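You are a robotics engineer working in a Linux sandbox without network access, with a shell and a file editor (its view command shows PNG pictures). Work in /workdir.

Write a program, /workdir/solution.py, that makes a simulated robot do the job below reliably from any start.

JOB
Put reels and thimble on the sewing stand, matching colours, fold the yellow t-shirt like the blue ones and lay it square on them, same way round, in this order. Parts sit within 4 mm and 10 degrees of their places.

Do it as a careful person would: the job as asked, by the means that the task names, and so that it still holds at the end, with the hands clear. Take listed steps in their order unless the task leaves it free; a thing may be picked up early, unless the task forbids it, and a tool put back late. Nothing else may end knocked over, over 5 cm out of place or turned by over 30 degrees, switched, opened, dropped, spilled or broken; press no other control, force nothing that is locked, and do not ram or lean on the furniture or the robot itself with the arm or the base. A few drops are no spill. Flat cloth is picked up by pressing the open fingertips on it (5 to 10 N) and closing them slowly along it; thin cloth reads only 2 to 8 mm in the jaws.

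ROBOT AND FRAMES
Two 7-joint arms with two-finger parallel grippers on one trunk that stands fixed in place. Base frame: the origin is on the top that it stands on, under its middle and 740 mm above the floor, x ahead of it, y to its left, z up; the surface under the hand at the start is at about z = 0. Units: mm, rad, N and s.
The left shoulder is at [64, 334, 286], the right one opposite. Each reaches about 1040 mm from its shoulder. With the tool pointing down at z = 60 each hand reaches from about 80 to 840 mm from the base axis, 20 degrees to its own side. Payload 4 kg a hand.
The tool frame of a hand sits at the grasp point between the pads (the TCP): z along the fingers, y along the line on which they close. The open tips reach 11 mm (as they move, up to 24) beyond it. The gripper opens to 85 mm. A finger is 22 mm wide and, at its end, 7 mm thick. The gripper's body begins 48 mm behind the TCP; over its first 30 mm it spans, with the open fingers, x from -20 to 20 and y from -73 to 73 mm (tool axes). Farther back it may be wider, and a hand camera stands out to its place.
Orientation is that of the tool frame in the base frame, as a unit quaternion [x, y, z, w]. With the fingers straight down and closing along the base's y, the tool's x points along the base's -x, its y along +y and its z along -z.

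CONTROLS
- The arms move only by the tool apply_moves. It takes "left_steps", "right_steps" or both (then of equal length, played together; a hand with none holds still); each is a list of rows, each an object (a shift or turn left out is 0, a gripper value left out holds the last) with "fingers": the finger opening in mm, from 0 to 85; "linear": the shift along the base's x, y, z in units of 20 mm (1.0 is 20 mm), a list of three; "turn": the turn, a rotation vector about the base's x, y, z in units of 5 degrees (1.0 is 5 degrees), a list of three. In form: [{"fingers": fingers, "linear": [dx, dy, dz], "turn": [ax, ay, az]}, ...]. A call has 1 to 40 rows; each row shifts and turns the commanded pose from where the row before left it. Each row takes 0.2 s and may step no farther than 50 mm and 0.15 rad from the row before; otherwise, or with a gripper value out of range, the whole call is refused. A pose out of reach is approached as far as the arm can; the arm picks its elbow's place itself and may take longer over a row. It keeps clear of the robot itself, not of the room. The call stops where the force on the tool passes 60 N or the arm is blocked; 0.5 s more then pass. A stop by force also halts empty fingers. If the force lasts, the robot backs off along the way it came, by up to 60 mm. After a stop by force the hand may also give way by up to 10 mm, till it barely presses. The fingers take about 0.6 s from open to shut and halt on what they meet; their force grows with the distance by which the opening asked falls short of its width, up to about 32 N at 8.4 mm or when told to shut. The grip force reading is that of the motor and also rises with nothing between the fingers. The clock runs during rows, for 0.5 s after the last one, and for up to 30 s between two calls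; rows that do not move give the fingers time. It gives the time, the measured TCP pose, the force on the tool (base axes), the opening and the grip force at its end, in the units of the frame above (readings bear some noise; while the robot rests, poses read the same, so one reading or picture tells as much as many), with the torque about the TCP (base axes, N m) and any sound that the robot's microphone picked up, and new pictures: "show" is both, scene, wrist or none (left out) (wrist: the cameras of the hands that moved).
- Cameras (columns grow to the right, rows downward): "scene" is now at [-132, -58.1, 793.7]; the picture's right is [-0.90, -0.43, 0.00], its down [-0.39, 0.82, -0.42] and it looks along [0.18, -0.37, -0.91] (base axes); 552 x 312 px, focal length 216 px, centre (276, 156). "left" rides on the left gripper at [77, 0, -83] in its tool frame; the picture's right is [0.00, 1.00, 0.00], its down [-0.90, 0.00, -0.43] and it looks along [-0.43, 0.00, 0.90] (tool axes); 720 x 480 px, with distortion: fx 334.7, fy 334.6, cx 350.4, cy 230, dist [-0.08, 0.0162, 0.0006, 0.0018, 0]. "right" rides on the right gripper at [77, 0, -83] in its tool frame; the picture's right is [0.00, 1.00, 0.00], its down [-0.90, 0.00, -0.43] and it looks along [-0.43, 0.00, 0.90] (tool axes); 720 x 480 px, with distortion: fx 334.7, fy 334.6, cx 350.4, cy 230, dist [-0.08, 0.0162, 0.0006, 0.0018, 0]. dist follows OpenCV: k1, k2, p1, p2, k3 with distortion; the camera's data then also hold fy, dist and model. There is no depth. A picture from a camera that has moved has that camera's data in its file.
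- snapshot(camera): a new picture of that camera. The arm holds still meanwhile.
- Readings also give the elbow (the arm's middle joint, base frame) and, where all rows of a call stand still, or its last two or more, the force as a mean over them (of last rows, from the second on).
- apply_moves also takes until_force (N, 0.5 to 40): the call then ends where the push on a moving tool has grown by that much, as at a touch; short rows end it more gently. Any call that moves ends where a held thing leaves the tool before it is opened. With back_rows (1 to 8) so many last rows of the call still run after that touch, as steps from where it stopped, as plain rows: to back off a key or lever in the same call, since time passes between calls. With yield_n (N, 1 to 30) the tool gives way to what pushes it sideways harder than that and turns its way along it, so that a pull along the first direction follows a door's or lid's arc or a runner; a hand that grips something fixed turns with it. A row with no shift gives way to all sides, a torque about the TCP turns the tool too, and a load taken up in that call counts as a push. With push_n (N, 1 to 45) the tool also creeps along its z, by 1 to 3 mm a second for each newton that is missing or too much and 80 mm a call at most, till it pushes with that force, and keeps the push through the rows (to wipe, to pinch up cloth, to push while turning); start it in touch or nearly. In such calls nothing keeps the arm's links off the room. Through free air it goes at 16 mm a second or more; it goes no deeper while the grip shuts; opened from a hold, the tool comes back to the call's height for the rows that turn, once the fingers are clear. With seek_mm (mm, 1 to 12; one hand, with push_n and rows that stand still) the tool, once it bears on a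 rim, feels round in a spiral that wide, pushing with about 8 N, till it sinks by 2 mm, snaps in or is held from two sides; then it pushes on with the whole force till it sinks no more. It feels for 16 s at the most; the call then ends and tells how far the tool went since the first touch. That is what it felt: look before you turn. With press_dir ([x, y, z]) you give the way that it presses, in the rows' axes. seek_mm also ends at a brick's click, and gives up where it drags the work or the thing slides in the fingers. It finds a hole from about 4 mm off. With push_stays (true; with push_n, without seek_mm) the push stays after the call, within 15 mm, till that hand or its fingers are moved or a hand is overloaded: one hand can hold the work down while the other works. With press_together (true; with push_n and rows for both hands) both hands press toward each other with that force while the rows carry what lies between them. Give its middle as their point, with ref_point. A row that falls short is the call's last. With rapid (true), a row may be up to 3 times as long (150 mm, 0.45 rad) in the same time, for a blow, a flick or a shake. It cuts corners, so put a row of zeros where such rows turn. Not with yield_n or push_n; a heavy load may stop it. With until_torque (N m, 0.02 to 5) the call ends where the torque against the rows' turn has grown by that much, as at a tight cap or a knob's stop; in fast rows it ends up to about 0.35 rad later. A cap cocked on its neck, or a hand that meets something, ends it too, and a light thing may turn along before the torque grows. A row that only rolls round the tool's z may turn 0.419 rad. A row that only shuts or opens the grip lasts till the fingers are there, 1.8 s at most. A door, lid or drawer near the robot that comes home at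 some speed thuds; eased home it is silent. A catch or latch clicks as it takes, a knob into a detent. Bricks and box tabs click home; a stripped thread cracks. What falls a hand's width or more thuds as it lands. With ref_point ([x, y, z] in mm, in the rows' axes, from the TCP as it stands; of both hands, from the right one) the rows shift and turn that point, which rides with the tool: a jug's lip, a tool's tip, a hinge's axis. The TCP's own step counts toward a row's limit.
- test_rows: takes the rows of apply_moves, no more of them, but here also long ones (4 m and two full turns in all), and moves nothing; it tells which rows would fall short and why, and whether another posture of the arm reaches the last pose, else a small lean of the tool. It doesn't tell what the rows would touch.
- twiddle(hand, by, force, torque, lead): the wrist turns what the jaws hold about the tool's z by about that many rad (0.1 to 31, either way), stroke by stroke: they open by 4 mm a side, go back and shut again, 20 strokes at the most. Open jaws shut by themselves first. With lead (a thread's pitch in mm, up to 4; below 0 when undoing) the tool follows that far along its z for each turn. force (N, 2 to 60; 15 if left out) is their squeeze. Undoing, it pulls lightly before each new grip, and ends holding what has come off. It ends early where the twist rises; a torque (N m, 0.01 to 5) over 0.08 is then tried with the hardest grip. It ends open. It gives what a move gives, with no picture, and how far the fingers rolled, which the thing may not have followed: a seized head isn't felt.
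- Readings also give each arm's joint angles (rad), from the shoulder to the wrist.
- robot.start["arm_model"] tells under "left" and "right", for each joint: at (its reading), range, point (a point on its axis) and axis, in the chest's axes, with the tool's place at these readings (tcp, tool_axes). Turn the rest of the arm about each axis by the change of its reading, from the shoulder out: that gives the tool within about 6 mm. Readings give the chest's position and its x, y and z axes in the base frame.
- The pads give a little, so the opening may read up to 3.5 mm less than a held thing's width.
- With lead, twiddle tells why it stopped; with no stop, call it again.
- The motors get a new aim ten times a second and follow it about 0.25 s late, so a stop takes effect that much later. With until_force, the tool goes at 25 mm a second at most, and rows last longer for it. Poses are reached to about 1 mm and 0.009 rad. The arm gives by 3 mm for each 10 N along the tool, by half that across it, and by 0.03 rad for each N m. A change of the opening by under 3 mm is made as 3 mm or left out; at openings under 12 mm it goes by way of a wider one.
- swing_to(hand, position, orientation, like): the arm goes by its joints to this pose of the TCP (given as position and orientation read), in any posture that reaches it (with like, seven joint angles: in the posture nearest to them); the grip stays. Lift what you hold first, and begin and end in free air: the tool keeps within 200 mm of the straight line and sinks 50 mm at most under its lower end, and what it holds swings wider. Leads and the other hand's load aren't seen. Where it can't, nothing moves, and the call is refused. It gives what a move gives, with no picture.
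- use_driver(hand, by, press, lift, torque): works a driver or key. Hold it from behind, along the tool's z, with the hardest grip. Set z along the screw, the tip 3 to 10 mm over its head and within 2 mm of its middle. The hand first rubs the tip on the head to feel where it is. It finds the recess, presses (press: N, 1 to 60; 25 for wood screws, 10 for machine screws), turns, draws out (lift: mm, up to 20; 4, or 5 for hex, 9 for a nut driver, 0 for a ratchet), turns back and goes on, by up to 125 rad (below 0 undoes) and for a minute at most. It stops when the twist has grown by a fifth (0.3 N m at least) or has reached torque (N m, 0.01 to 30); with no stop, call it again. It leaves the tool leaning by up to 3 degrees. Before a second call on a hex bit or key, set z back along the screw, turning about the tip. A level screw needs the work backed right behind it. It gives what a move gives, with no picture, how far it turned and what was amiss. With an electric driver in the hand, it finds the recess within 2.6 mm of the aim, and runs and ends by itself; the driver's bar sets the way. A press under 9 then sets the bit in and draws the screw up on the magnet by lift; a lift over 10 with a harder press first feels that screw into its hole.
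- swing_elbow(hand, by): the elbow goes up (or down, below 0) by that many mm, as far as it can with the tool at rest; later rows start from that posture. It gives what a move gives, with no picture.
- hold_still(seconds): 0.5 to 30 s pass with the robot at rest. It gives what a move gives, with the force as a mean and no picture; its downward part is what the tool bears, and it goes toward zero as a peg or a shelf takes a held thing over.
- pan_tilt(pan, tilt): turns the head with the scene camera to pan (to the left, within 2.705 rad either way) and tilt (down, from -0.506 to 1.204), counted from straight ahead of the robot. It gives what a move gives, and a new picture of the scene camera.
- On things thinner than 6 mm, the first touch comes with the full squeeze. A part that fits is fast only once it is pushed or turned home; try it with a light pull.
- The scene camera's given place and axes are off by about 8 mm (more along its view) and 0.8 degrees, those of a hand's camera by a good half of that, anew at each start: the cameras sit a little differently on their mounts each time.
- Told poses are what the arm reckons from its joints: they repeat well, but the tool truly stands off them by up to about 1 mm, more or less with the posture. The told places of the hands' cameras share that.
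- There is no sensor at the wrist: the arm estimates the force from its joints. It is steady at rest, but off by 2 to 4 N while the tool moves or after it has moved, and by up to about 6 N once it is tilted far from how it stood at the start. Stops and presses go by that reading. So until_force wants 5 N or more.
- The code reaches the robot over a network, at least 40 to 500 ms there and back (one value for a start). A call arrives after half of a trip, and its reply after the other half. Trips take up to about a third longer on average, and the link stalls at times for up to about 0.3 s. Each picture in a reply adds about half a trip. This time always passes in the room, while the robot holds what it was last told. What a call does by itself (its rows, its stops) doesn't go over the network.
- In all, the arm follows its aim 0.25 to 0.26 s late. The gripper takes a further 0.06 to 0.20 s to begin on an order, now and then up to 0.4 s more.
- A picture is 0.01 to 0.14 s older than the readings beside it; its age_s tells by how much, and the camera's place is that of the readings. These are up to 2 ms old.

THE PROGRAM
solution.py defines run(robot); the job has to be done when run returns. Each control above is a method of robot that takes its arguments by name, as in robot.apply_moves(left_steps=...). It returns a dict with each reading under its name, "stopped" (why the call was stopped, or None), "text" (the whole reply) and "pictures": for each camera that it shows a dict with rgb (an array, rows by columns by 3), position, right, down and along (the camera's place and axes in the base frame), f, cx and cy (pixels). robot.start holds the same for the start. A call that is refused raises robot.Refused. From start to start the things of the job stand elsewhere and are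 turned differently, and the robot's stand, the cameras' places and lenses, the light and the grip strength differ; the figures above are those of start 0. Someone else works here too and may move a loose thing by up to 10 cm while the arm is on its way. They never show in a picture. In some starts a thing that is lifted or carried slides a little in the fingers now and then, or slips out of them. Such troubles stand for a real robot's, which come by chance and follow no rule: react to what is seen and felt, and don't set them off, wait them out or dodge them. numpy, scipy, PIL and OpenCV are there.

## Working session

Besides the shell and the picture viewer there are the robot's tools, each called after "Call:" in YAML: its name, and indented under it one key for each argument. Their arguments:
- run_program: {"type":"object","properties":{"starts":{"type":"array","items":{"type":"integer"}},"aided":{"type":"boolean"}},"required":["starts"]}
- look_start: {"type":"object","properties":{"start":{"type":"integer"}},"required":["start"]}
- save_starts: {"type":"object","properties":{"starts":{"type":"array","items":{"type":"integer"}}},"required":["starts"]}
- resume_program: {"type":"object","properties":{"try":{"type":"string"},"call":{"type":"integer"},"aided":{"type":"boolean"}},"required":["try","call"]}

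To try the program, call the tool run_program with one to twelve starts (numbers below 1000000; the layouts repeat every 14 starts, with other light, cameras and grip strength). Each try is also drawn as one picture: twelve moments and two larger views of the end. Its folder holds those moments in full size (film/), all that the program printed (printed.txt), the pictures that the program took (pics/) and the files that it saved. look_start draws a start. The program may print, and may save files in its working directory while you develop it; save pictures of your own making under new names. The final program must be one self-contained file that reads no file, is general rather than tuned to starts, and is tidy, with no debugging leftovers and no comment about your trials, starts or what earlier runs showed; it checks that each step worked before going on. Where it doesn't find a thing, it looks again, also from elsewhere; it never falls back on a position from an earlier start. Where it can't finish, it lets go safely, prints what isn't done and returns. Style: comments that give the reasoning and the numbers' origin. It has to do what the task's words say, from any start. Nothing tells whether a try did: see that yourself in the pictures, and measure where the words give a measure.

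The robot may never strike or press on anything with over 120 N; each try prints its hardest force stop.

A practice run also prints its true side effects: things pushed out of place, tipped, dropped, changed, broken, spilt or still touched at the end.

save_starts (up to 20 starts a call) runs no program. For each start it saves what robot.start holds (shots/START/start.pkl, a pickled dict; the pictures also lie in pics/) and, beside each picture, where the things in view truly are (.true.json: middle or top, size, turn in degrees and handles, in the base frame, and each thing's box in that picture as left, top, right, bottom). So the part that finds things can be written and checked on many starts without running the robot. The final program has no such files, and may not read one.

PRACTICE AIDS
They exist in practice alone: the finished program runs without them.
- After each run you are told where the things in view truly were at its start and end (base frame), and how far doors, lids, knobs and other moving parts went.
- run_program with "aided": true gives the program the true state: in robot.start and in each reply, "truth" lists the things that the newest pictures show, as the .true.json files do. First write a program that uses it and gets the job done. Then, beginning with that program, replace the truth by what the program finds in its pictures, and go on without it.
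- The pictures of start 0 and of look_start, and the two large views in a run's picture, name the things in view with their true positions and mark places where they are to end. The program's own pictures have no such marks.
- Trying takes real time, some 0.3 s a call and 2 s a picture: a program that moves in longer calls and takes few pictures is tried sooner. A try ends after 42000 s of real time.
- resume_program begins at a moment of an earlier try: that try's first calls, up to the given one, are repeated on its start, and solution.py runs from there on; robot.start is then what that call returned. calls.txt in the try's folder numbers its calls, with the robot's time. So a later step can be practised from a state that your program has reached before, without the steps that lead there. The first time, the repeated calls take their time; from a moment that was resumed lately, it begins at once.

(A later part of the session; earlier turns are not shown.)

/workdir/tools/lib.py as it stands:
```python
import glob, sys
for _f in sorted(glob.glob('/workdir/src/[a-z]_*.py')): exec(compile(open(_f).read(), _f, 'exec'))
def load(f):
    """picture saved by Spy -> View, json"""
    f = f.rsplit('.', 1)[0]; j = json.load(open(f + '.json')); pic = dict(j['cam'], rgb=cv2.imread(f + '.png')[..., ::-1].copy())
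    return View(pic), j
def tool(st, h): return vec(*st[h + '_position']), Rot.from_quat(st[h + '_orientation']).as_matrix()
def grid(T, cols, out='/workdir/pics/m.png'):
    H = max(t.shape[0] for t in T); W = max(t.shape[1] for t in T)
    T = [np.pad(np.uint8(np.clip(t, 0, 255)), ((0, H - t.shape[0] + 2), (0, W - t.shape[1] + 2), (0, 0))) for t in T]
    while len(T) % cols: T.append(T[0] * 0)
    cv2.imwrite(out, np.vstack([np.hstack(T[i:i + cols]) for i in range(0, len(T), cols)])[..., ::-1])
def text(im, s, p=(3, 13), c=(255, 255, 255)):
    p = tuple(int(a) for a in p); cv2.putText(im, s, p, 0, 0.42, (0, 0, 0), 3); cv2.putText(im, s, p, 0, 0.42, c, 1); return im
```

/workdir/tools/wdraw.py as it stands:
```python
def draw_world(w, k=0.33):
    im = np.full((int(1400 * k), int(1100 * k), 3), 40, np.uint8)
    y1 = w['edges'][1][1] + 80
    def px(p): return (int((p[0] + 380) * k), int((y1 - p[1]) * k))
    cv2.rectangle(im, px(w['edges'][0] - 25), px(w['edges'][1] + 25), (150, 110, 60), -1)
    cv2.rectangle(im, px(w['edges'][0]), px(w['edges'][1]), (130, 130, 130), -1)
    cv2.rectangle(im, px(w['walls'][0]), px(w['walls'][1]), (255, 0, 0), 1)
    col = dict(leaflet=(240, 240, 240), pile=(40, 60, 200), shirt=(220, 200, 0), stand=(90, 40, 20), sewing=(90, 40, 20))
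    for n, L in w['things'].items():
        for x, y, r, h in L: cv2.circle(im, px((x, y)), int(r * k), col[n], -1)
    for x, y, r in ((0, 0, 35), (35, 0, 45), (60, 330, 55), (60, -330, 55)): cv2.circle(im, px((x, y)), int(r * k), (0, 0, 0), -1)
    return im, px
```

```bash
cd /workdir && ls && wc -l src/* && cat tools/final.sh && cat /tmp/dry2.sh; diff -r old/src_031 src
```

```text
__pycache__
exp
old
pics
runs
shots
solution.py
src
start0
tools
   118 src/a_base.py
   398 src/b_motion.py
   235 src/c_camera.py
   288 src/d_find.py
   120 src/e_scene.py
   271 src/f_parts.py
   179 src/g_outline.py
   197 src/h_pair.py
   410 src/i_shirt.py
    24 src/y_run.py
    53 src/z_dev.py
  2293 total
#!/bin/bash
cd /workdir; cat src/[a-y]_*.py | grep -vE "^\s*(log|PEEK)\(" > ${1:-solution.py}; python3 -m py_compile ${1:-solution.py} && echo built; grep -nE "\blog\(|PEEK|PRM|truth" ${1:-solution.py} | grep -v np.log; wc ${1:-solution.py}
cd /workdir; a=("$@"); n=$(( (${#a[@]} + 1) / 2 ))
(LOG=1 python3 tools/dryc.py "${a[@]:0:n}" > /tmp/d1.txt 2>&1; cp pics/m.png /tmp/d1.png) & 
(sed 's#^grid(T, \(.*\))$#grid(T, 5, "/tmp/d2.png")#' tools/dryc.py > /tmp/dryc2.py; LOG=1 python3 /tmp/dryc2.py "${a[@]:n}" > /tmp/d2.txt 2>&1); wait
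cat /tmp/d1.txt /tmp/d2.txt | python3 -c "
import sys,re
for l in sys.stdin:
    m = re.match(r'(\d+:\d)', l)
    if m: print('\n'+m.group(1), end=' ')
    if 'CHOSEN' in l: print('C'+l.split('CHOSEN')[1].strip(), end=' ')
    if 'SITE' in l: print('S'+l.split(']',1)[1].split('0.    0. ]')[0].replace('  ',' ').strip(), end=' ')
    m = re.match(r'\s+((grab|spread|flatten|out|halve|finish|pat|TROUBLE)[^;]*);', l)
    if m: print('|', m.group(1), end=' ')
    if 'Error' in l: print(l)
"
diff -r old/src_031/b_motion.py src/b_motion.py
11,12c11,13
< # On the way there the wrist may `unwind` from its stop by a whole turn.
< Key = namedtuple("Key", "p R fingers firm reach unwind", defaults=(None, None, (1, 1, 1), 0.0, True))
---
> # On the way there the wrist may `unwind` from its stop by a whole turn.  If it
> # may not, it keeps to the turn that it has, or to that of the posture `like`.
> Key = namedtuple("Key", "p R fingers firm reach unwind like", defaults=(None, None, (1, 1, 1), 0.0, True, None))
188a190
>         near = near if key.like is None else key.like
diff -r old/src_031/g_outline.py src/g_outline.py
152a153,161
>     def creases(self, pose, top):
>         """How unevenly the cloth under y = top is shaded, in folds that are wider than its weave and narrower than 2 cm:
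>         0.016 to 0.036 where it is smooth, 0.05 with a pleat."""
>         inside = np.float32(self.depths > 4)
>         fine, coarse = (np.divide(*(cv2.GaussianBlur(image, (0, 0), blur / self.plan.cell) + 1e-6
>                                     for image in (self.plan.colour[..., 2] * inside, inside))) for blur in (2.5, 10))
>         chest = (self.depths > 14) & (seen_from(self.plan.points, pose)[..., 1] < top)
>         return (fine - coarse)[chest].std() if chest.any() else np.inf
> 
168c177,178
<                 "corners": (1 - self.area / np.prod(edges[1] - edges[0])) / 0.07, "collar": 0.018 / max(*lines, 1e-3),
---
>                 "corners": -self.depth(placed(FOLDED, pile)).min() / 25, "creases": self.creases(pile, edges[1, 1] - 75) / 0.038,
>                 "collar": 0.018 / max(*lines, 1e-3),
diff -r old/src_031/h_pair.py src/h_pair.py
160a161,163
>         # Near its stop a wrist could come in either way round; only the planned way leaves it room to turn the cloth.
>         planned = self.body.postures({h: self.body.joints(h) for h in HANDS}, grips)[0]
>         grips = {h: key._replace(unwind=False, like=planned[h]) for h, key in grips.items()}
diff -r old/src_031/i_shirt.py src/i_shirt.py
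362c362
<             if not self.neat(bare, self.leeway + 0.2):    # patting mends that much
---
>             if not self.neat(bare, self.leeway + 0.45):    # patting may mend that much
```

```bash
cd /workdir && cat src/h_pair.py && sed -n 170,260p src/b_motion.py
```

```text
# ---------------------------------------------------------------- cloth in two hands

# Both hands, as the ends of a line: they are `half` mm to either side of (x, y, z) and face along
# `angle`, with the wrists leaning ahead by `lean` and the left hand `rise` mm above the middle.
Line = namedtuple("Line", "x y z angle half lean rise", defaults=(0, 0))
LEVEL = (25, 1, 3)      # firmness that keeps both fingertips equally high
LOOSE = (1, 1, 3)


def ends(lines, hand):
    x, y, z, angle, half, _, rise = np.moveaxis(np.asarray(lines, float), -1, 0)
    return np.stack([x, y, z], -1) + SIDE[hand] * np.stack([-half * np.sin(angle), half * np.cos(angle), rise], -1)


def line_through(left, right):
    across = (left - right) / 2
    return Line(*(left + right) / 2, wrap(bearing(across) - np.pi / 2), norm(across[:2]), 0, across[2])


def laid_out(lines, poses):
    """Lines that are given in a shirt's frame, for the shirt at one pose or at many."""
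    lines, poses = np.asarray(lines, float), np.asarray(poses, float)
    result = lines + np.zeros(poses.shape[:-1] + (1, 1))
    result[..., :3], result[..., 3] = placed(lines[:, :3], poses), wrap(lines[:, 3] + poses[..., 2:])
    return result


class Pair:
    """Pinches cloth and carries it in both hands."""

    def __init__(self, scene):
        self.body, self.table = scene.body, scene.table
        self.yaws = dict.fromkeys(HANDS, 0.0)   # where each hand's camera is, counted from the line's angle

    def line(self):
        return line_through(*(self.body.position(h, BITE) for h in HANDS))

    def holds(self, hand):
        return 0.6 < self.body.opening(hand) < 22

    def keys(self, lines, yaws=None, opening=None):
        """Waypoints for carrying cloth or, with an opening, for pinching it."""
        ways = {h: [] for h in HANDS}
        for line in lines:
            # Aloft, hands that are one behind the other lean to their own sides, so that the forearms do not cross.
            ahead = unit(sum(unit(at(line) - at(arm.shoulder)) for arm in self.body.arm.values()))
            spread = max(85 - line[4] * toward(line[3]) @ ahead, 0) / 310 * np.clip(line[2] / 150 - 0.7, 0, 1)
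            for h, yaw in (yaws or self.yaws).items():
                R = turn(ahead, -SIDE[h] * spread) @ turn(UP, line[3]) @ turn(Y, line[5]) @ leaning(yaw)
                ways[h].append(Key(ends(line, h), R, opening, LEVEL if opening else LOOSE, BITE, bool(opening)))
        return ways

    def cleared(self, line, room):
        """The line moved ahead till the hands have that room from their shoulders, and the cloth 11 cm less from mast and feet."""
        line, posts = vec(*line), np.array(self.body.room.fixed)[:, None, :2]
        while (norm(np.linspace(ends(line, "left"), ends(line, "right"), 7)[:, :2] - posts).min() < room - 110
               or any(norm(at(ends(line, h) - arm.shoulder)) < room for h, arm in self.body.arm.items())):
            line[0] += 10
        return line

    def sweep(self, first, last):
        """Lines from one to another, bowed out so that hands and hanging cloth pass in front of mast and feet."""
        first, last = vec(*first), vec(*last)
        count = int(max(abs(last[3] - first[3]) / 0.5, norm(last[:2] - first[:2]) / 110)) + 1
        return [self.cleared(line, 300) for line in np.linspace(first, last, count + 1)[1:-1]] + [last]

    # ---- planning

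    def awkward(self, lines):
        """A quick measure of how hard some lines are to reach, good enough to rank thousands of sites."""
        cost = (np.maximum(np.abs(lines[..., 1]) - 300, 0) / 130) ** 2  # far aside, the next stage is out of reach
        for hand, arm in self.body.arm.items():
            points = ends(lines, hand)
            near, far = norm(points[..., :2] - arm.shoulder[:2]), norm(points + 150 * UP - arm.shoulder)
            cost += (np.maximum(290 - near, 0) / 120) ** 4 + (np.maximum(far - 700, 0) / 230) ** 4
            cost += (np.maximum(80 - self.body.room.gap(points + 90 * UP), 0) / 30) ** 2
            cost += (np.maximum(35 - self.body.room.gap(points), 0) / 10) ** 2
            cost += (np.maximum(130 - points[..., 0], 0) / 30) ** 2  # in front of mast and feet
            cost += 6 * sum(norm(points - p) < 50 for p in self.body.missed[hand])
        return cost.sum(-1)

    def sites(self, path, shape):
        """For each of a few directions, the best place at which to lay cloth along a path, as (cost, pose).
        The rows of `shape` give, for some y of the path's frame: the cloth's half width, by how much it may
        overlap other things, and which share of an overhang at the front edge is forgiven."""
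        along, *columns = np.transpose(shape)
        across, ys = combinations(np.linspace(-1, 1, 9), np.linspace(along[0], along[-1], 6)).T
        halves, spares, droop = (np.interp(ys, along, column) for column in columns)
        cloth = np.stack([across * halves, ys, 0 * ys], 1)
        # Sagging cloth may brush the pile, but not what could tip; the stretched edge would drag anything along.
        down = np.linspace(path[0], path[-1], 5)
        *swept, taut = np.linspace(ends(down, "left"), ends(down, "right"), 9, axis=1)
        swept = np.array(swept)[:, ::2] * [(1, 1, sag) for sag in (0.7, 0.3, 0.15, 0.3, 0.7)]
        floor, gap = Plan([], self.table.middle, 900, cell=10.0, z=10.0), self.body.room.gap
        free = np.float32(np.minimum(gap(floor.points), self.table.inside(floor.points) + self.table.RIM))
        for angle in np.linspace(-0.7, 0.7, 7):
            poses = self.table.spots(15, [angle - path[-1].angle], margin=-10)
            poses = poses[poses[:, 0] > 100]
            points = placed(cloth, poses)
            points[..., 0] -= droop * np.maximum(points[..., 0] - self.table.edges[1, 0], 0)
            gaps = sample(free, floor.cells(points)) + spares
            costs = ((np.maximum(20 - gaps, 0) / 15) ** 2 + (np.maximum(80 - gaps, 0) / 200) ** 2).sum(1)
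            costs += ((np.maximum(30 - gap(placed(swept, poses), "pile"), 0) / 12) ** 2).sum((1, 2))
            costs += 15 * (gap(placed(taut, poses)).min(1) < 12)
            costs += self.awkward(laid_out([*path, 0.75 * down[-1] + 0.25 * down[-2]], poses))
            yield costs.min(), poses[costs.argmin()]

    def route(self, take, middle, start):
        """Lines that peel cloth up toward its middle and carry it, hanging, to where its laying starts."""
        take, start = Line(*take), Line(*start)
        x, y = (middle[:2] + take[:2]) / 2
        # With one hand behind the other, the near one would rise into the other's forearm: they turn aside.
        inward = abs(np.sin(take.angle)) * (np.clip(y, -200, 200) - y)
        top = start._replace(x=max(x, take.x), y=y + inward, z=start.z + 25, angle=np.clip(take.angle, -1, 1))
        low, top = self.cleared(top._replace(x=x, y=y + inward / 2, z=take.z + 130), 170), self.cleared(top, 230)
        return [low, top, *self.sweep(top, start)]

    def plan(self, folds, middle, bound=np.inf, twist=np.pi / 2):
        """The easiest way to make one of some folds, each a line to pinch and lines to lay: (cost, yaws, *fold).
        The fingers close at the angle `twist` to the line."""
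        options = []
        for take, lay in folds:
            for yaws in combinations(*[(twist, twist - np.pi)] * 2):
                yaws = dict(zip(HANDS, yaws))
                grips, keys = self.keys([take], yaws, 30), self.keys([*self.route(take, middle, lay[0]), *lay[1::2]], yaws)
                ways = {h: grips[h] + keys[h] for h in HANDS}
                options.append((self.body.effort(grips), ways, yaws, take, lay))
        best = (bound,)
        for _, ways, *fold in sorted(options, key=lambda option: option[0]):
            best = cheapest([best, (self.body.effort(ways, best[0]), *fold)])
        return best

    # ---- moving

    def pinch(self, grips, press=0.5, least=None):
        """Sets the open fingertips on cloth that lies at each key's height, and shuts them.  Their lowest corner
        aims `press` mm under that height; the arm gives 1 mm to 3 N.  A hand may have a `least` width to catch."""
        body, hands = self.body, list(grips)
        for heights, deeper in (((110, 40), press), ((40,), press + 2)):
            body.move({h: [grips[h]._replace(p=grips[h].p + z * UP) for z in heights] for h in hands})
            rows = {}
            for h in hands:
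                depth = body.position(h, TIP - deeper)[2] - 11 * abs(body.axes(h)[2, 0]) - grips[h].p[2]
                rises = [-0.4 * depth] * 2 + [-0.1 * depth] * 2 + [0.05] * 6 + [5] * 2
                rows[h] = [{"linear": [0, 0, float(rise) / 20], "fingers": grips[h].fingers * (k < 5)} for k, rise in enumerate(rises)]
            body.play(rows)
            hands = [h for h in hands if not self.holds(h) or body.opening(h) < (least or {}).get(h, 1.8)]
            if not hands:
                return
        if not all(self.holds(h) for h in grips):
            self.let_go(grips)
            raise Trouble("the fingers shut on nothing")

    def take(self, line, opening, **how):
        """Pinches with both hands at the ends of a line."""
        if min(self.body.room.gap(ends(line, h)) for h in HANDS) < 10:
            raise Trouble("the shirt lies on something")
        here, grips = self.line(), {h: keys[0] for h, keys in self.keys([line], opening=opening).items()}
        # Near its stop a wrist could come in either way round; only the planned way leaves it room to turn the cloth.
        planned = self.body.postures({h: self.body.joints(h) for h in HANDS}, grips)[0]
        grips = {h: key._replace(unwind=False, like=planned[h]) for h, key in grips.items()}
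        way = self.sweep(here._replace(half=max(here.half, 150)), line._replace(z=line.z + 200, half=max(line.half, 150)))
        self.body.move({h: [key._replace(p=ends(over, h), firm=LOOSE) for over in way[len(way) // 2 - 1:]]
                        for h, key in grips.items()})
        self.pinch(grips, **how)

    def carry(self, lines, step=45.0):
        if not all(self.holds(h) for h in HANDS):
            raise Trouble("the shirt has slipped out of a hand")
        self.body.move(self.keys(lines), step)

    def held_back(self, lines, hand, back):
        """The lines, with one hand set back wherever it will have to lean its fingers ahead.  A doubled edge is stiff:
        it leaves the fingers straight on for about 6 cm, and would touch down that much too far ahead."""
        postures = {h: self.body.joints(h) for h in HANDS}
        for line, *keys in zip(lines, *self.keys(lines).values()):
            postures = self.body.postures(postures, dict(zip(HANDS, keys)))[0]
            ahead = max(-self.body.arm[hand].pose(postures[hand])[1][:, 2] @ back, 0)
            yield line_through(*(ends(line, h) + (h == hand) * 60 * ahead * back for h in HANDS))._replace(half=line[4])

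    def lay(self, lines):
        """Lays the hanging cloth down along some lines, and leaves it."""
        PEEK('hang')
        self.carry(lines, 28)
        PEEK('laid')
        self.let_go(HANDS)
        here = self.line()
        if abs(here.angle) > 0.8:
            # One behind the other, neither hand could leave by itself.
            way = self.sweep(here._replace(z=200, half=max(here.half, 120)), Line(max(here.x, 300), here.y, 300, 0, 150))
            self.body.move({h: [Key(ends(line, h), DOWN, None, LOOSE, BITE) for line in way[len(way) // 2 - 1:]] for h in HANDS})

    def let_go(self, hands, opening=30):
        self.body.grip(hands, opening)
        self.body.shift({h: 30 * UP - 50 * self.body.axes(h)[:, 2] for h in hands}, step=28)
        probe = np.vstack([np.zeros(7), 1e-4 * np.eye(7)])
        shares = vec(0, 0.1, 0.3, 0.6, 1)[:, None]
        for _ in range(rounds):
            strain = self._strain(hand, q + probe, key, other)
            slope = (strain[1:] - strain[0]) / 1e-4
            step = -np.linalg.solve(slope @ slope.T + 0.02 * np.eye(7), slope @ strain[0])
            trials = q + shares * step * min(1, 0.4 / (np.abs(step).max() + 1e-9))
            # The position weighs so much that each trial is first pulled back onto it.
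            tcp, R, _ = self.arm[hand].poses(trials)
            aim = strain[0, :3] + (trials - q) @ slope[:, :3]
            trials += (aim - 0.5 * (tcp + key.reach * R[:, :, 2] - key.p)) @ np.linalg.pinv(slope[:, :3], 0.02)
            costs = (self._strain(hand, trials, key, other) ** 2).sum(1)
            q, cost = trials[costs.argmin()], costs.min()
            if costs[0] - cost < 1e-4:
                break
        return q, cost

    def posture(self, hand, key, near=None, other=None, rounds=20):
        """The best posture for a waypoint and its cost: about the square of the lean it needs, in rad."""
        seeds = [self.arm[hand].elbow_up(key.p - key.reach * key.R[:, 2], key.R)]
        near = near if key.like is None else key.like
        if near is not None and np.abs(near - seeds[0]).max() > 0.7:
            seeds = [near] + seeds * bool(key.unwind or np.abs(near - seeds[0]).max() < np.pi)
        found = [self._settle(hand, q, key, other, rounds) for q in seeds]
        travel = [0 if near is None else 0.01 * norm(q - near) ** 2 for q, _ in found]
        return found[np.argmin([cost + way for (_, cost), way in zip(found, travel)])]

    def balls(self, hand, q=None):
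        return self.arm[hand].pose(self.joints(hand) if q is None else q)[2]

    def postures(self, starts, keys):
        """Postures of both arms at a waypoint for each hand that moves, and what they cost."""
        ends, costs = dict(starts), {}
        for h in keys:
            ends[h] = self.posture(h, keys[h], starts[h])[0]
        if len(keys) == 2:  # each arm gives way by half
            ends = {h: (q + self._settle(h, q, keys[h], self.balls(OTHER[h], ends[OTHER[h]]), 4)[0]) / 2 for h, q in ends.items()}
        for h in list(keys) * len(keys):
            ends[h], costs[h] = self._settle(h, ends[h], keys[h], self.balls(OTHER[h], ends[OTHER[h]]), 6)
        return ends, sum(costs.values())

    def effort(self, ways, bound=np.inf):
        """How awkward a plan is, up to a bound."""
        postures, total = {h: self.joints(h) for h in HANDS}, 0.0
        for keys in zip(*ways.values()):
            if total > bound:
                break
            ends, cost = self.postures(postures, dict(zip(ways, keys)))
            travel = max(np.abs(ends[h] - postures[h]).max() for h in ways)
            total += cost + 0.01 * travel ** 2 + 0.003 * sum(ends[h][6] ** 2 for h in ways)
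            postures = ends
        return total

    def _leg(self, starts, keys, step):
        """Postures, row by row, on the straight way from the postures `starts` to a waypoint for each hand."""
        ends = self.postures(starts, keys)[0]
        ways, count = {}, 1
        for h, key in keys.items():
            tcp, R, _ = self.arm[h].pose(starts[h])
            p, spin = tcp + key.reach * R[:, 2], turn_between(R, self.arm[h].pose(ends[h])[1])
            # The shortest turn may run the wrist into its stop; then the joints show the way.
            halfway = self.arm[h].pose((starts[h] + ends[h]) / 2)[1]
            by_joints = norm(turn_between(turn(spin, norm(spin) / 2) @ R, halfway)) > 0.5
            ways[h] = p, R, spin, by_joints
            angle = np.abs(ends[h] - starts[h]).max() if by_joints else norm(spin)
            count = int(max(count, np.ceil(norm(key.p - p) / step), np.ceil(angle / 0.13)))
        now, track = dict(starts), []
        for done in range(count):
            share = (done + 1) / count
            for h, (p, R, spin, by_joints) in ways.items():
                wish = (self.arm[h].pose(starts[h] + share * (ends[h] - starts[h]))[1] if by_joints
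                        else turn(spin, share * norm(spin)) @ R)
                key = keys[h]._replace(p=p + share * (keys[h].p - p), R=wish, firm=np.maximum(keys[h].firm, 3))
                now[h] = self._settle(h, now[h] + (ends[h] - now[h]) / (count - done), key,
                                      self.balls(OTHER[h], now[OTHER[h]]), 3)[0]
            track.append(dict(now))
        return track

    def rows(self, ways, step=45.0):
        """Rows for apply_moves that take each hand through its list of waypoints."""
        postures = {h: self.joints(h) for h in HANDS}
        last = {h: (self.position(h), self.axes(h)) for h in ways}
        rows = {h: [] for h in ways}
        for keys in zip(*ways.values()):
            keys = {h: k if k.R is not None else k._replace(R=last[h][1]) for h, k in zip(ways, keys)}
            origin = {h: last[h][0] + k.reach * last[h][1][:, 2] for h, k in keys.items()}
            track = self._leg(postures, keys, step)
            for index, postures in enumerate(track):
                steps = {}
                for h, key in keys.items():
                    R = self.arm[h].pose(postures[h])[1]
```

```bash
cd /workdir && tools/final.sh && time bash /tmp/dry2.sh 0:0 4:0 7:0 10:0 11:0 12:0 | cut -c1-900
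```

```text
built
565:        # Colours are kept as log(R/G), log(G/B) and log brightness, each taken
  2218  15618 120787 solution.py

0:0 | out 3 | grab 26 S1.6 [ 155.5 -287.5  25.   0.  260.   0.   0. ] | spread 52 C2.4 -0.66 S3.8 [ 170.5 -317.5  25.   0.2 193.   0.   0. ] | flatten 84 C3.5 [-1.6 -1.6] [ 410.5 -212.5    0.5] | halve 109 C1.9 [ 1.6 -1.6] [ 368.8 -328.7    2. ] [300.3   0.2   1.2] | finish 152  ARMS 17 6/5 | pat 183 | out 191 
4:0 | out 5 | grab 32 S4.9 [ 256.5 -374.5  68.   0.5 260.   0.   0. ] | spread 56 C0.2 -0.19 S5.5 [ 286.5 -404.5  25.   0.7 193.   0.   0. ] | flatten 79 C4.0 [-1.6 -1.6] [ 496.5 -314.5    0.2] | halve 98 C3.1 [ 1.6 -1.6] [ 389.8 -252.5    1.8] [281.   49.1   1.4] | finish 147 | pat 177 | out 180 
7:0 | out 15 | grab 42 S3.6 [195.5 126.5 25.  -0.2 260. | spread 72 C0.6 -0.89 S5.0 [180.5 96.5 25.  -0.2 193. | flatten 99 C2.9 [-1.6  1.6] [525.5 126.5   0.5] | halve 122 C5.3 [-1.6 -1.6] [483.8  10.3   2. ] [ 267.9 -182.6   -1.4] | finish 191  ARMS -70 7/6  ARMS -40 6/4  ARMS -37 5/4  ARMS -13 6/5 | pat 238 | out 262 
10:0 | out 28 | grab 54 S10.1 [170.5 156.5 105.  -0.2 260. | spread 81 C1.5 -0.89 S10.9 [170.5 -53.5 25.  0.2 193. | flatten 106 C17.5 [-1.6  1.6] [350.5  51.5   0.2] | halve 126 C11.9 [-1.6 -1.6] [243.8 113.5   1.8] [278.3 597.1   1.2] | finish 185  ARMS 12 6/3  ARMS 6 9/11 | pat 223 | out 247 
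11:0 | out 4 | grab 29 S5.6 [ 147.5 -362.5  68.   0.  260.   0.   0. ] | spread 56 C1.2 -0.66 S7.3 [ 162.5 -317.5  25.   0.2 193.   0.   0. ] | flatten 81 C26.3 [-1.6 -1.6] [ 342.5 -167.5    0.5] | halve 100 C5.3 [1.6 1.6] [ 300.8 -283.7   -1.1] [229.7  28.1  -1.5] | finish 147  ARMS 17 16/15 | pat 190 | out 202 
12:0 | out 3 | grab 26 S3.7 [ 219.5 -336.5  25.   0.5 260.   0.   0. ] | spread 51 C0.2 -0.19 S2.2 [ 174.5 -306.5  25.   0.2 193.   0.   0. ] | flatten 76 C5.2 [-1.6 -1.6] [ 429.5 -186.5    0.7] | halve 95 C3.5 [ 1.6 -1.6] [ 415.8 -309.2   -0.9] [271.1 -11.4  -1. ] | finish 132 | pat 162 | out 166 
real	1m48.701s
user	3m30.541s
sys	0m3.315s
```

```bash
cd /workdir && cat tools/dryc.py; grep -n "ARMS" /tmp/d1.txt | cut -c1-400
```

```text
"""dry run of the cloth moves with a made-up shirt"""
exec(open('/workdir/tools/lib.py').read()); exec(open('/workdir/tools/fake.py').read()); exec(open('/workdir/tools/wdraw.py').read())
W = pickle.load(open('/workdir/tools/worlds.pkl', 'rb')); T = []
if not os.environ.get('LOG'): log = lambda *a: None
class P2:
    def __init__(s, views, middle, kind, *a): s.points = END[0] + ring(3)
    def depth(s, p): return p[:, 0] * 0 + 40
    def inner(s, d): return s.points
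    def span(s, pose, x): return [-7], [-205]
    def flaws(s, *a): return {'a': 0}
    rim = np.zeros((3, 3))
    middle = np.zeros(3)
SKIRT = -mirrored((SHIRT_HALF, 0), (SHIRT_HALF, -218), (130, -218), (SHIRT_HALF, -245), (200, -245), (200, -348)); Patch = P2; END = [0]
FULL = np.vstack([mirrored((52, 11), (150, -39), (245, -99), (205, -165)), [(160, -171, 0), (155, -209, 0), (-155, -209, 0), (-160, -171, 0)]])
for arg in sys.argv[1:]:
    s, v = map(int, arg.split(':')); w = W[s]; f = Fake(s); t0 = time.time()
    rp = f.reply; f.reply = lambda text='': dict(rp(text), pictures={} if os.environ.get('LOG') == '2' else {h: None for h in HANDS})
    sc = Scene.__new__(Scene); b = sc.body = Body(f); sc.eyes = Eyes.__new__(Eyes); sc.eyes.view = lambda *a: None
    sc.table = tb = Table.__new__(Table); tb.edges, tb.walls, tb.middle = w['edges'], w['walls'], at(w['edges'].mean(0))
    b.room.low, b.room.high = tb.walls; b.room.things = dict(w['things']); f.room = b.room
    b.room.things['stand'] = [(*w['things']['stand'][0][:2], 72, 90)]
    sc.survey(); f.t = 0; f.bad = []
    if os.environ.get('LOG'):
        cl = b.call
        def call(c, **k):
            r = cl(c, **k); who = [x.name for x in traceback.extract_stack() if x.name not in ('call', 'play', 'move', 'shift', 'grip', 'travel', 'raise_elbow')][-1]
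            print(c[:5], who, len(k.get('left_steps', k.get('right_steps', []))), round(f.t), *[f'{np.int_(b.position(h)).tolist()} {np.round(b.joints(h), 1).tolist()}'.replace(', ', ',') for h in HANDS], r['text'][6:].replace('\n', ' ')); return r
        b.call = call
    sc.cloth = {'shirt': np.mean(w['things']['shirt'], 0)}; F = Folding(sc)
    F.note_pile(w['pile'].copy()); heap = F.roughly('shirt'); im, px = draw_world(dict(w, things=b.room.things))
    def poly(P, c): cv2.polylines(im, [np.int32([px(p) for p in P])], True, c)
    LAY = []; lay = F.pair.lay; F.pair.lay = lambda L: (LAY.append(np.array(L)), lay(L))
    tr = F.trail
    def trail(hand, length): END[0] = F.lane - SIDE[hand] * (20 if length < 400 else 220) * Y; return tr(hand, length)
    F.trail = trail
    def stretch():
        b.move(F.pair.keys([F.aloft(272 if not LAY else 205)])); return 500
    F.stretch = stretch
    def stage(n):
        print(' ', n, round(f.t), *f.bad, end=';'); f.bad = []
    print(arg, end='')
    try:
        sc.look_at(at(placed((0, -103, 0), F.pile), 42), 0, 400, aims=(.2, .2)); F.find_pile = lambda *a: F.note_pile(F.pile); F.prepare(); stage('out'); sc.overlook(heap); poly([F.lane + 230 * Y, F.lane - 230 * Y], (0, 0, 0)); END[0] = heap
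        h = F.grab(P2(0, 0, 0)); stage('grab'); F.spread(h); stage('spread')
        L = LAY[-1]; u = unit(at(L[-1] - L[0])); sd = (1, -1)[v % 2]; vv = np.cross(UP, u) * sd; m = at(L[-1]); cut = 0.8 * (L[-2][2] - 25)
        poly([m + 255 * vv, m - 255 * vv, m - 110 * vv - (280 - cut) * u, m + 90 * vv - (220 - cut) * u], (255, 255, 0))
        neck = m + 95 * vv - (205 - cut) * u; pose = vec(*neck[:2], bearing(-0.79 * u + 0.61 * vv) - np.pi / 2); p = P2(0, 0, 0); p.middle = m - 120 * u
        p.on_sleeve = lambda pose, aim, free: placed((np.sign(aim[0]) * 180, -62, 0), pose); n = len(LAY)
        sc.overlook(F.spots['shirt']); F.flatten(p, pose, 1 if np.sin(pose[2]) > 0 else -1); stage('flatten'); poly(placed(FULL, pose), (0, 255, 255))
        L = LAY[-1]; u = unit(at(L[-1] - L[0])); pose = vec(*(at(L[-1]) - (348 - 0.8 * (L[-2][2] - 25)) * u)[:2], bearing(u) - np.pi / 2); poly(placed(SKIRT, pose), (0, 128, 255))
        sc.overlook(F.spots['shirt']); F.halve(pose, np.array([(-138, 0, 0), (138, 0, 0)], float)); stage('halve')
        L = LAY[-1]; u = unit(at(L[0] - L[-1])); pose = vec(*(at(L[-1]) + 201 * u)[:2], bearing(u) - np.pi / 2); poly(placed(FULL, pose), (255, 0, 255))
        sc.overlook(F.spots['shirt']); F.neat(None, 0); F.finish(p, pose); stage("finish"); F.neat(None, 0); F.pat(); stage("pat"); F.neat(None, 0); F.push(F.home, YELLOW); stage('out'); L = LAY[-1]
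        for h, c in zip(HANDS, ((255, 0, 0), (0, 255, 0))): cv2.circle(im, px(ends(L[-1], h)), 4, c, -1)
    except Trouble as e: stage('TROUBLE ' + str(e))
    print(' cpu', round(time.time() - t0)); T.append(text(im[:, 60:], arg))
grid(T, 5 if len(T) != 12 else 4)
65:apply take 10 123 [238,-389,215] [1.2,0.9,-0.0,0.8,-0.4,1.2,1.4] [500,-259,216] [0.2,0.4,-0.1,1.7,0.2,1.0,0.0]  ARMS 17 6/5
77:  finish 152  ARMS 17 6/5;apply make_way 7 154 [304,147,316] [1.1,0.2,0.6,1.6,-0.1,1.6,-0.5] [507,-375,379] [-0.0,0.3,0.1,1.2,-0.0,1.6,0.0] 
269:apply take 9 143 [352,-47,213] [0.1,0.5,-0.5,1.9,-0.6,0.7,-0.3] [601,79,204] [1.7,1.3,1.2,1.7,0.7,0.3,-1.3]  ARMS -70 7/6
271:apply pinch 11 147 [382,-37,167] [0.8,0.4,-0.1,1.8,0.1,0.7,-1.1] [568,62,159] [0.9,0.8,-0.2,1.7,1.6,1.0,-2.5]  ARMS -40 6/4
272:apply pinch 11 150 [401,-30,138] [1.0,0.6,0.0,1.7,0.3,0.8,-1.1] [553,51,135] [0.6,0.8,-0.4,1.5,1.1,0.9,-2.2]  ARMS -37 5/4
273:apply pinch 11 153 [409,-26,55] [1.2,0.7,0.2,1.8,0.4,0.6,-1.7] [553,45,57] [0.3,1.1,-0.8,1.1,0.8,1.2,-0.6]  ARMS -13 6/5
289:  finish 191  ARMS -70 7/6  ARMS -40 6/4  ARMS -37 5/4  ARMS -13 6/5;apply make_way 8 193 [489,197,379] [0.7,0.4,0.7,1.2,-0.2,1.6,0.2] [307,-347,315] [-0.6,0.3,-0.7,1.7,0.1,1.7,-0.1] 
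```

```bash
cd /workdir && cat tools/manyfinish.py; ls tools; sed -n 215,410p src/i_shirt.py
```

```text
__name__='x'; exec(open('/workdir/tools/refinish.py').read()); import re
CH=[]
def log(*a):
    if 'CHOSEN' in a[0]: CH.append(a[1:])
OLD = sys.argv[1] == 'old'
if OLD:
    _p = Body.posture
    Body.posture = lambda s, h, key, *a, **k: _p(s, h, key._replace(like=None, unwind=True) if key.like is not None else key, *a, **k)
C = {}
for f in sorted(glob.glob('/workdir/runs/02[7-9]*/log.txt') + glob.glob('/workdir/runs/030*/log.txt')):
    L = int(f.split('start')[1].split('/')[0]) % 14; st = site = None
    for l in open(f):
        if 'STAGE' in l: st = l.split()[1]
        if 'CHOSEN' in l and st == 'halve': site = vec(*map(float, re.findall(r'\[([^]]*)\]', l)[-1].split()))
        if 'PILE' in l: pile = vec(*map(float, re.findall(r'\[([^]]*)\]', l)[-1].split())) / (1, 1, 57.3)
        if 'STAGE finish' in l and site is not None: C.setdefault(L, []).append((site, pile))
class P2:
    def span(s, pose, x): return [-7], [-208]
rng = np.random.default_rng(int(sys.argv[2]))
for L in map(int, sys.argv[3:]):
    for k in range(3):
        site, pile = C[L][rng.integers(len(C[L]))]; site = site + rng.normal(0, 1, 3) * (12, 20, .12); u = -toward(site[2])
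        pose = vec(*(at(site) + 201 * u)[:2], bearing(u) - np.pi / 2)
        F, f = world(L, bool(os.environ.get('TRACE'))); F.note_pile(pile); F.scene.overlook(at(site) + 100 * u); F.scene.look_at(at(F.spots['pile'], 38), 0, 430, YAWS, (.27, .27)); f.bad = []; t = f.t
        try: F.finish(P2(), pose)
        except Trouble as e: f.bad.append(str(e))
        c = CH[-1]; print(L, c[0], c[2][2].round(1), c[3][2].round(1), round(f.t - t), *[re.sub(r'q=\[[^]]*\]| ARMS 1?\d \S+', '', b) for b in f.bad], flush=True)
at.sh
before.py
bias.py
cleanends.py
cmatch.py
collars.py
crease.py
crop.py
cset.py
dry.py
dryc.py
drys.py
ends.py
endset.py
fake.py
final.sh
flaps.py
flaps2.py
halved.py
hems.py
lib.py
manyfinish.py
mfix.py
mk.sh
mont.py
moved.py
neatchk.py
ortho.py
pairs.py
pcache.py
peek.py
pinches.py
plib.py
ptest.py
refinish.py
seq.py
speed.py
spreads.py
st.sh
sub.py
tr.py
trails.py
troubles.py
wdraw.py
world.py
worlds.pkl
        self.trail(hand, 500)
        self.pair.carry([self.aloft(self.pair.line().half - 5)])
        self.stretch()
        self.draw_in(cuffs=False)

    def spread_from(self, spots):
        hand, key = self.approach(spots, 30)
        self.pair.pinch({hand: key})
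        self.spread(hand)

    def beds(self, half, cuffs):
        """Ways to lay the stretched shirt down toward the robot, as (cost, lines)."""
        # Where the top is narrow, a hem may hang over its edge; collar and sleeves must not, so the rest is heaped.
        for height in (25, 68) if cuffs else (25, 68, 105):
            way = ((-400, 385) if cuffs else (-370, 345), (-275, 237), (0, height), (0, min(height, 68)))
            path = [Line(0, y, z, -np.pi / 2, half - 12) for y, z in way]
            shape = ([(-350, 160, 0, 0.9), (-200, 160, 0, 0.9), (-135, 160, -10, 0), (10, 235, 25, 0)] if cuffs
                     else [(height - 310, 140, 15, 0), (-60, 240, 10, 0), (10, 250, 10, 0)])
            yield from ((cost + height / 20, laid_out(path, site)) for cost, site in self.pair.sites(path, shape))

    def draw_in(self, cuffs):
        pair, options = self.pair, list(self.beds(self.pair.line().half, cuffs))
        best = (np.inf, None)
        for cost, lines in sorted(options, key=lambda option: option[0]):
            best = cheapest([best, (cost + self.body.effort(pair.keys(lines[:3]), best[0] - cost), lines)])
        lines = best[1]
        log('   SITE', vec(*[o[0] for o in options]), round(best[0], 1), lines[-2])
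        self.spots["shirt"] = at(0.38 * lines[0] + 0.62 * lines[-1])
        pair.carry(pair.sweep(pair.line(), lines[0]))
        pair.lay(lines[1:])

    def flatten(self, patch, pose, face):
        """Hung from its sleeves and drawn in, the shirt lies flat; front up, if its right sleeve is in the right hand."""
        def sleeves(x, y):
            return {h: p for h in HANDS if (p := patch.on_sleeve(pose, (face * SIDE[h] * x, y), self.free)) is not None}

        # Held at the cuffs, the shoulders would flop over as far as the chest; so it is held halfway along the sleeves.
        pair, fold, grips, cuffs = self.pair, None, sleeves(212, -28), sleeves(290, -70)
        if not grips:
            raise Trouble("neither sleeve lies free")
        log('   CUFFS', face, {h: np.int_(seen_from(p, pose))[:2].tolist() for h, p in grips.items()})
        take = line_through(*grips.values()) if len(grips) == 2 else None
        if take and take.half > 145 and abs(take.angle) < 2.2:
            cost, *fold = pair.plan([(vec(*take), np.array([self.aloft(take.half - 5)]))], patch.middle, 6 + 2 * self.stale, twist=0)
            log('   CHOSEN', round(cost, 1), round(take.angle, 2))
        if not fold:
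            # The arms would have to cross.  Hung from the tip of one sleeve, though, the shirt offers its other side.
            reach = {h: norm(p - at(pose)) for h, p in cuffs.items()}
            return self.spread_from([(h, p) for h, p in cuffs.items() if reach[h] > max(reach.values()) - 20])
        pair.yaws = fold[0]
        pair.take(take, 30)
        pair.carry(pair.route(take, patch.middle, fold[2][0]))
        return self.draw_in(cuffs=True) if self.stretch() > 320 else self.spread("left")

    # ---- folding

    def lift(self, middle, yaws, take, lines, **how):
        """Pinches the shirt for a fold and brings it to the first of the fold's lines; gives the others."""
        self.pair.yaws = yaws
        self.pair.take(Line(*take), **how)
        self.spots["shirt"] = at(0.33 * lines[0] + 0.67 * lines[-1])
        self.pair.carry(self.pair.route(take, middle, lines[0]))
        return lines[1:]

    def halve(self, pose, corners):
        """Lifts the flat shirt across its middle and lays it down with the hem half under the collar half."""
        order = 1 if np.sin(pose[2]) < 0 else -1
        take = laid_out([line_through(*(corners + WAIST * Y)[::order])], pose)[0]
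        # Hem and neck touch down together, and are drawn on by 3 cm so that they lie straight.
        way = ((WAIST + 44, WAIST + 14), (WAIST - 25, WAIST - 40), (0, 22))
        path = [Line(0, y, z, order * np.pi / 2, take[4] - 2) for y, z in way]
        middle, best = placed((0, WAIST, 0), pose), (np.inf,)
        shape = [(-12, 160, 20, 0), (60, 215, 10, 0), (180, 175, 0, 0), (WAIST, 100, 0, 0)]
        for cost, site in sorted(self.pair.sites(path, shape), key=lambda option: option[0]):
            lines = laid_out(path, site)
            if abs(site[1]) < 160:
                # Wrists keep 30 cm from their shoulders; between the arms' feet they meet unless they lean ahead.
                lines[:, 5] = np.clip(1.1 - lines[:, 0] / 300, 0, 0.85)
            effort, *fold = self.pair.plan([(take, lines)], middle, best[0] - cost)
            if fold:
                neck = vec(*placed((0, FOLD_LENGTH, 0), site)[:2], site[2])
                after = self.plan_sides(neck, lambda x: -FOLD_LENGTH, best[0] - cost - effort)[0]
                best = cheapest([best, (cost + effort + after, fold)])
                log('   OPTION', site * (1, 1, 57.3), vec(cost, effort, after))
        log('   CHOSEN', round(best[0], 1), vec(*best[1][0].values()), best[1][2][-1][[0, 1, 3]])
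        self.pair.lay(self.lift(middle, *best[1], opening=30))

    def plan_sides(self, pose, bottom_at, bound=np.inf):
        """A plan to lift the halved shirt along the line of one side fold and lay it on the pile, both sides under."""
        # The hanging side lands on the pile and is laid out as far as its other edge; from there the hands
        # come back over it.  (x, z) of that way, where x points to the pinched side:
        way = [(152, 360), (92, 272), (-26, 258), (-97, 187), (-43, 135), (14, 78), (52, 52), (68, 22)]
        folds = []
        for side, order in combinations((1, -1), (1, -1)):
            bottom = bottom_at(side * SIDE_FOLD)
            target = vec(*placed((0, -(bottom + FOLD_LENGTH) / 2 + 3, 0), self.pile)[:2], self.pile[2])

            def line(x, z):
                return line_through(*[vec(side * x, y, z) for y in (min(-34, 383 + 2 * bottom), bottom + 16)][::int(order)])

            lines = laid_out([line(x, PILE_HEIGHT + z) for x, z in way], target)
            lines[:-1, 4] -= 2
            folds.append((laid_out([line(SIDE_FOLD, 0)], pose)[0], lines))
        return self.pair.plan(folds, placed((0, -110, 0), pose), bound)

    def finish(self, patch, pose):
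        cost, *fold = self.plan_sides(pose, lambda x: patch.span(pose, [x])[1][0])
        log('   CHOSEN', round(cost, 1), vec(*fold[0].values()), fold[1][[0, 1, 3]], fold[2][-1][[0, 1, 3]])
        # The hand at the shoulder has to catch the hem under it too; two layers read up to 3.6 mm, four more.
        shoulder = min(HANDS, key=lambda h: norm(ends(fold[1], h) - at(pose)))
        lines = self.lift(placed((0, -110, 0), pose), *fold, opening=46, press=3.5, least={shoulder: 3.8})
        self.pair.lay([*self.pair.held_back(lines[:4], OTHER[shoulder], unit(at(lines[0] - lines[1]))), *lines[4:]])

    def pat(self):
        """Presses the springy side folds flat with the open fingertips."""
        body, spots = self.body, placed(combinations((-66, 66), (-150, -60), [PILE_HEIGHT + 63]), self.pile)
        options = [[Key(spot, leaning(self.pile[2] + yaw), 60, LEVEL, finger_reach(60)) for spot in spots] for yaw in (0, np.pi)]
        _, hand, keys = cheapest((sum(grip_cost(body, h, key) for key in keys), h, keys) for h in HANDS for keys in options)
        body.make_way(hand, keys)
        body.travel(hand, keys[0]._replace(p=keys[0].p + 50 * UP))
        for key in keys:
            body.move({hand: key})
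            body.shift({hand: -66 * UP}, step=5, until_force=12)
            # The fingers spring open as they leave the cloth, which the robot may take for a loss and stop.
            body.persist(lambda: body.shift({hand: (key.p - body.position(hand, key.reach))[2] * UP}, step=22))

    # ---- the whole

    def neat(self, bare, leeway):
        """Whether the shirt lies on the pile as asked."""
        patch = self.body.persist(lambda: self.view_pile(placed((0, -FOLD_LENGTH / 2, 0), self.pile), YELLOW))
        self.spots["shirt"], flaws = patch.middle, patch.flaws(self.pile, bare)
        log('   NEAT', {k: round(float(v), 2) for k, v in flaws.items()})
        return max(flaws.values()) < 1 + leeway

    def advance(self):
        """Takes the shirt one stage on from how it lies; tells whether it is done."""
        if self.lane is None:
            self.prepare()
        patch = self.look()
        self.stale += 1
        promising = patch.area > 55000 and self.stale < 13  # halved, the shirt covers 75000 square mm; less is a heap
        if promising and (pose := patch.halved()) is not None:
            bare = self.find_pile()
            self.finish(patch, pose)
            # With each fold, a little more of the margin for measuring is given up, down to the job's own limits.
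            self.stale, self.leeway = 13, min(self.leeway + 0.05, 0.25)
            if not self.neat(bare, self.leeway + 0.45):    # patting may mend that much
                return False
            self.body.persist(self.pat)
            return self.neat(bare, self.leeway)
        pose, face = patch.collar() if promising else (None, 0)
        if promising and face >= 0 and (waist := patch.waist()):
            self.halve(*waist)
        elif not promising or self.stale > 9:
            self.stale = 0
            self.spread(self.grab(patch))
        elif face:
            self.flatten(patch, pose, face)
        else:
            self.spread_from(patch.corners(self.free))
        return False

    def put_down(self):
        """Lowers the shirt, if it hangs, onto the lane and lets go.  Only one hand keeps it, so it cannot be torn,
        and that hand first lifts it by its whole length, so that no part of it stays over an edge."""
        body = self.body
        keeps = sorted((h for h in HANDS if self.pair.holds(h) and body.position(h)[2] > 80), key=lambda h: h in body.jammed)[:1]
        with suppress(Trouble):
            body.grip([h for h in HANDS if h not in keeps], 30)
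            for hand in keeps:
                self.spots["shirt"] = self.lane
                body.jammed.discard(hand)   # mostly it is free once the other arm has gone
                body.persist(lambda: body.move(self.in_lane(hand, [(0, 520), (150, 70)], [(-330, 300)] * 2)))
        with suppress(Trouble):
            self.pair.let_go(HANDS)

    def run(self):
        """Tells whether the shirt ends folded on the pile."""
        for _ in range(60):     # from a heap to a finished fold it takes about seven stages
            try:
                self.body.unjam()
                if self.advance():
                    return True
            except Trouble as trouble:
                log('   TROUBLE', trouble)
                self.stale += 2
                self.put_down()
        return False

    def restore(self, covered):
        """Slides the pile back to where it was found; tells whether it is there, within the 5 cm that the job allows."""
        if self.home is None:
            return True
        self.body.persist(lambda: self.push(self.home, YELLOW if covered else BLUE))
        return norm(placed((0, -FOLD_LENGTH / 2, 0), self.pile) - self.home) < 50
```

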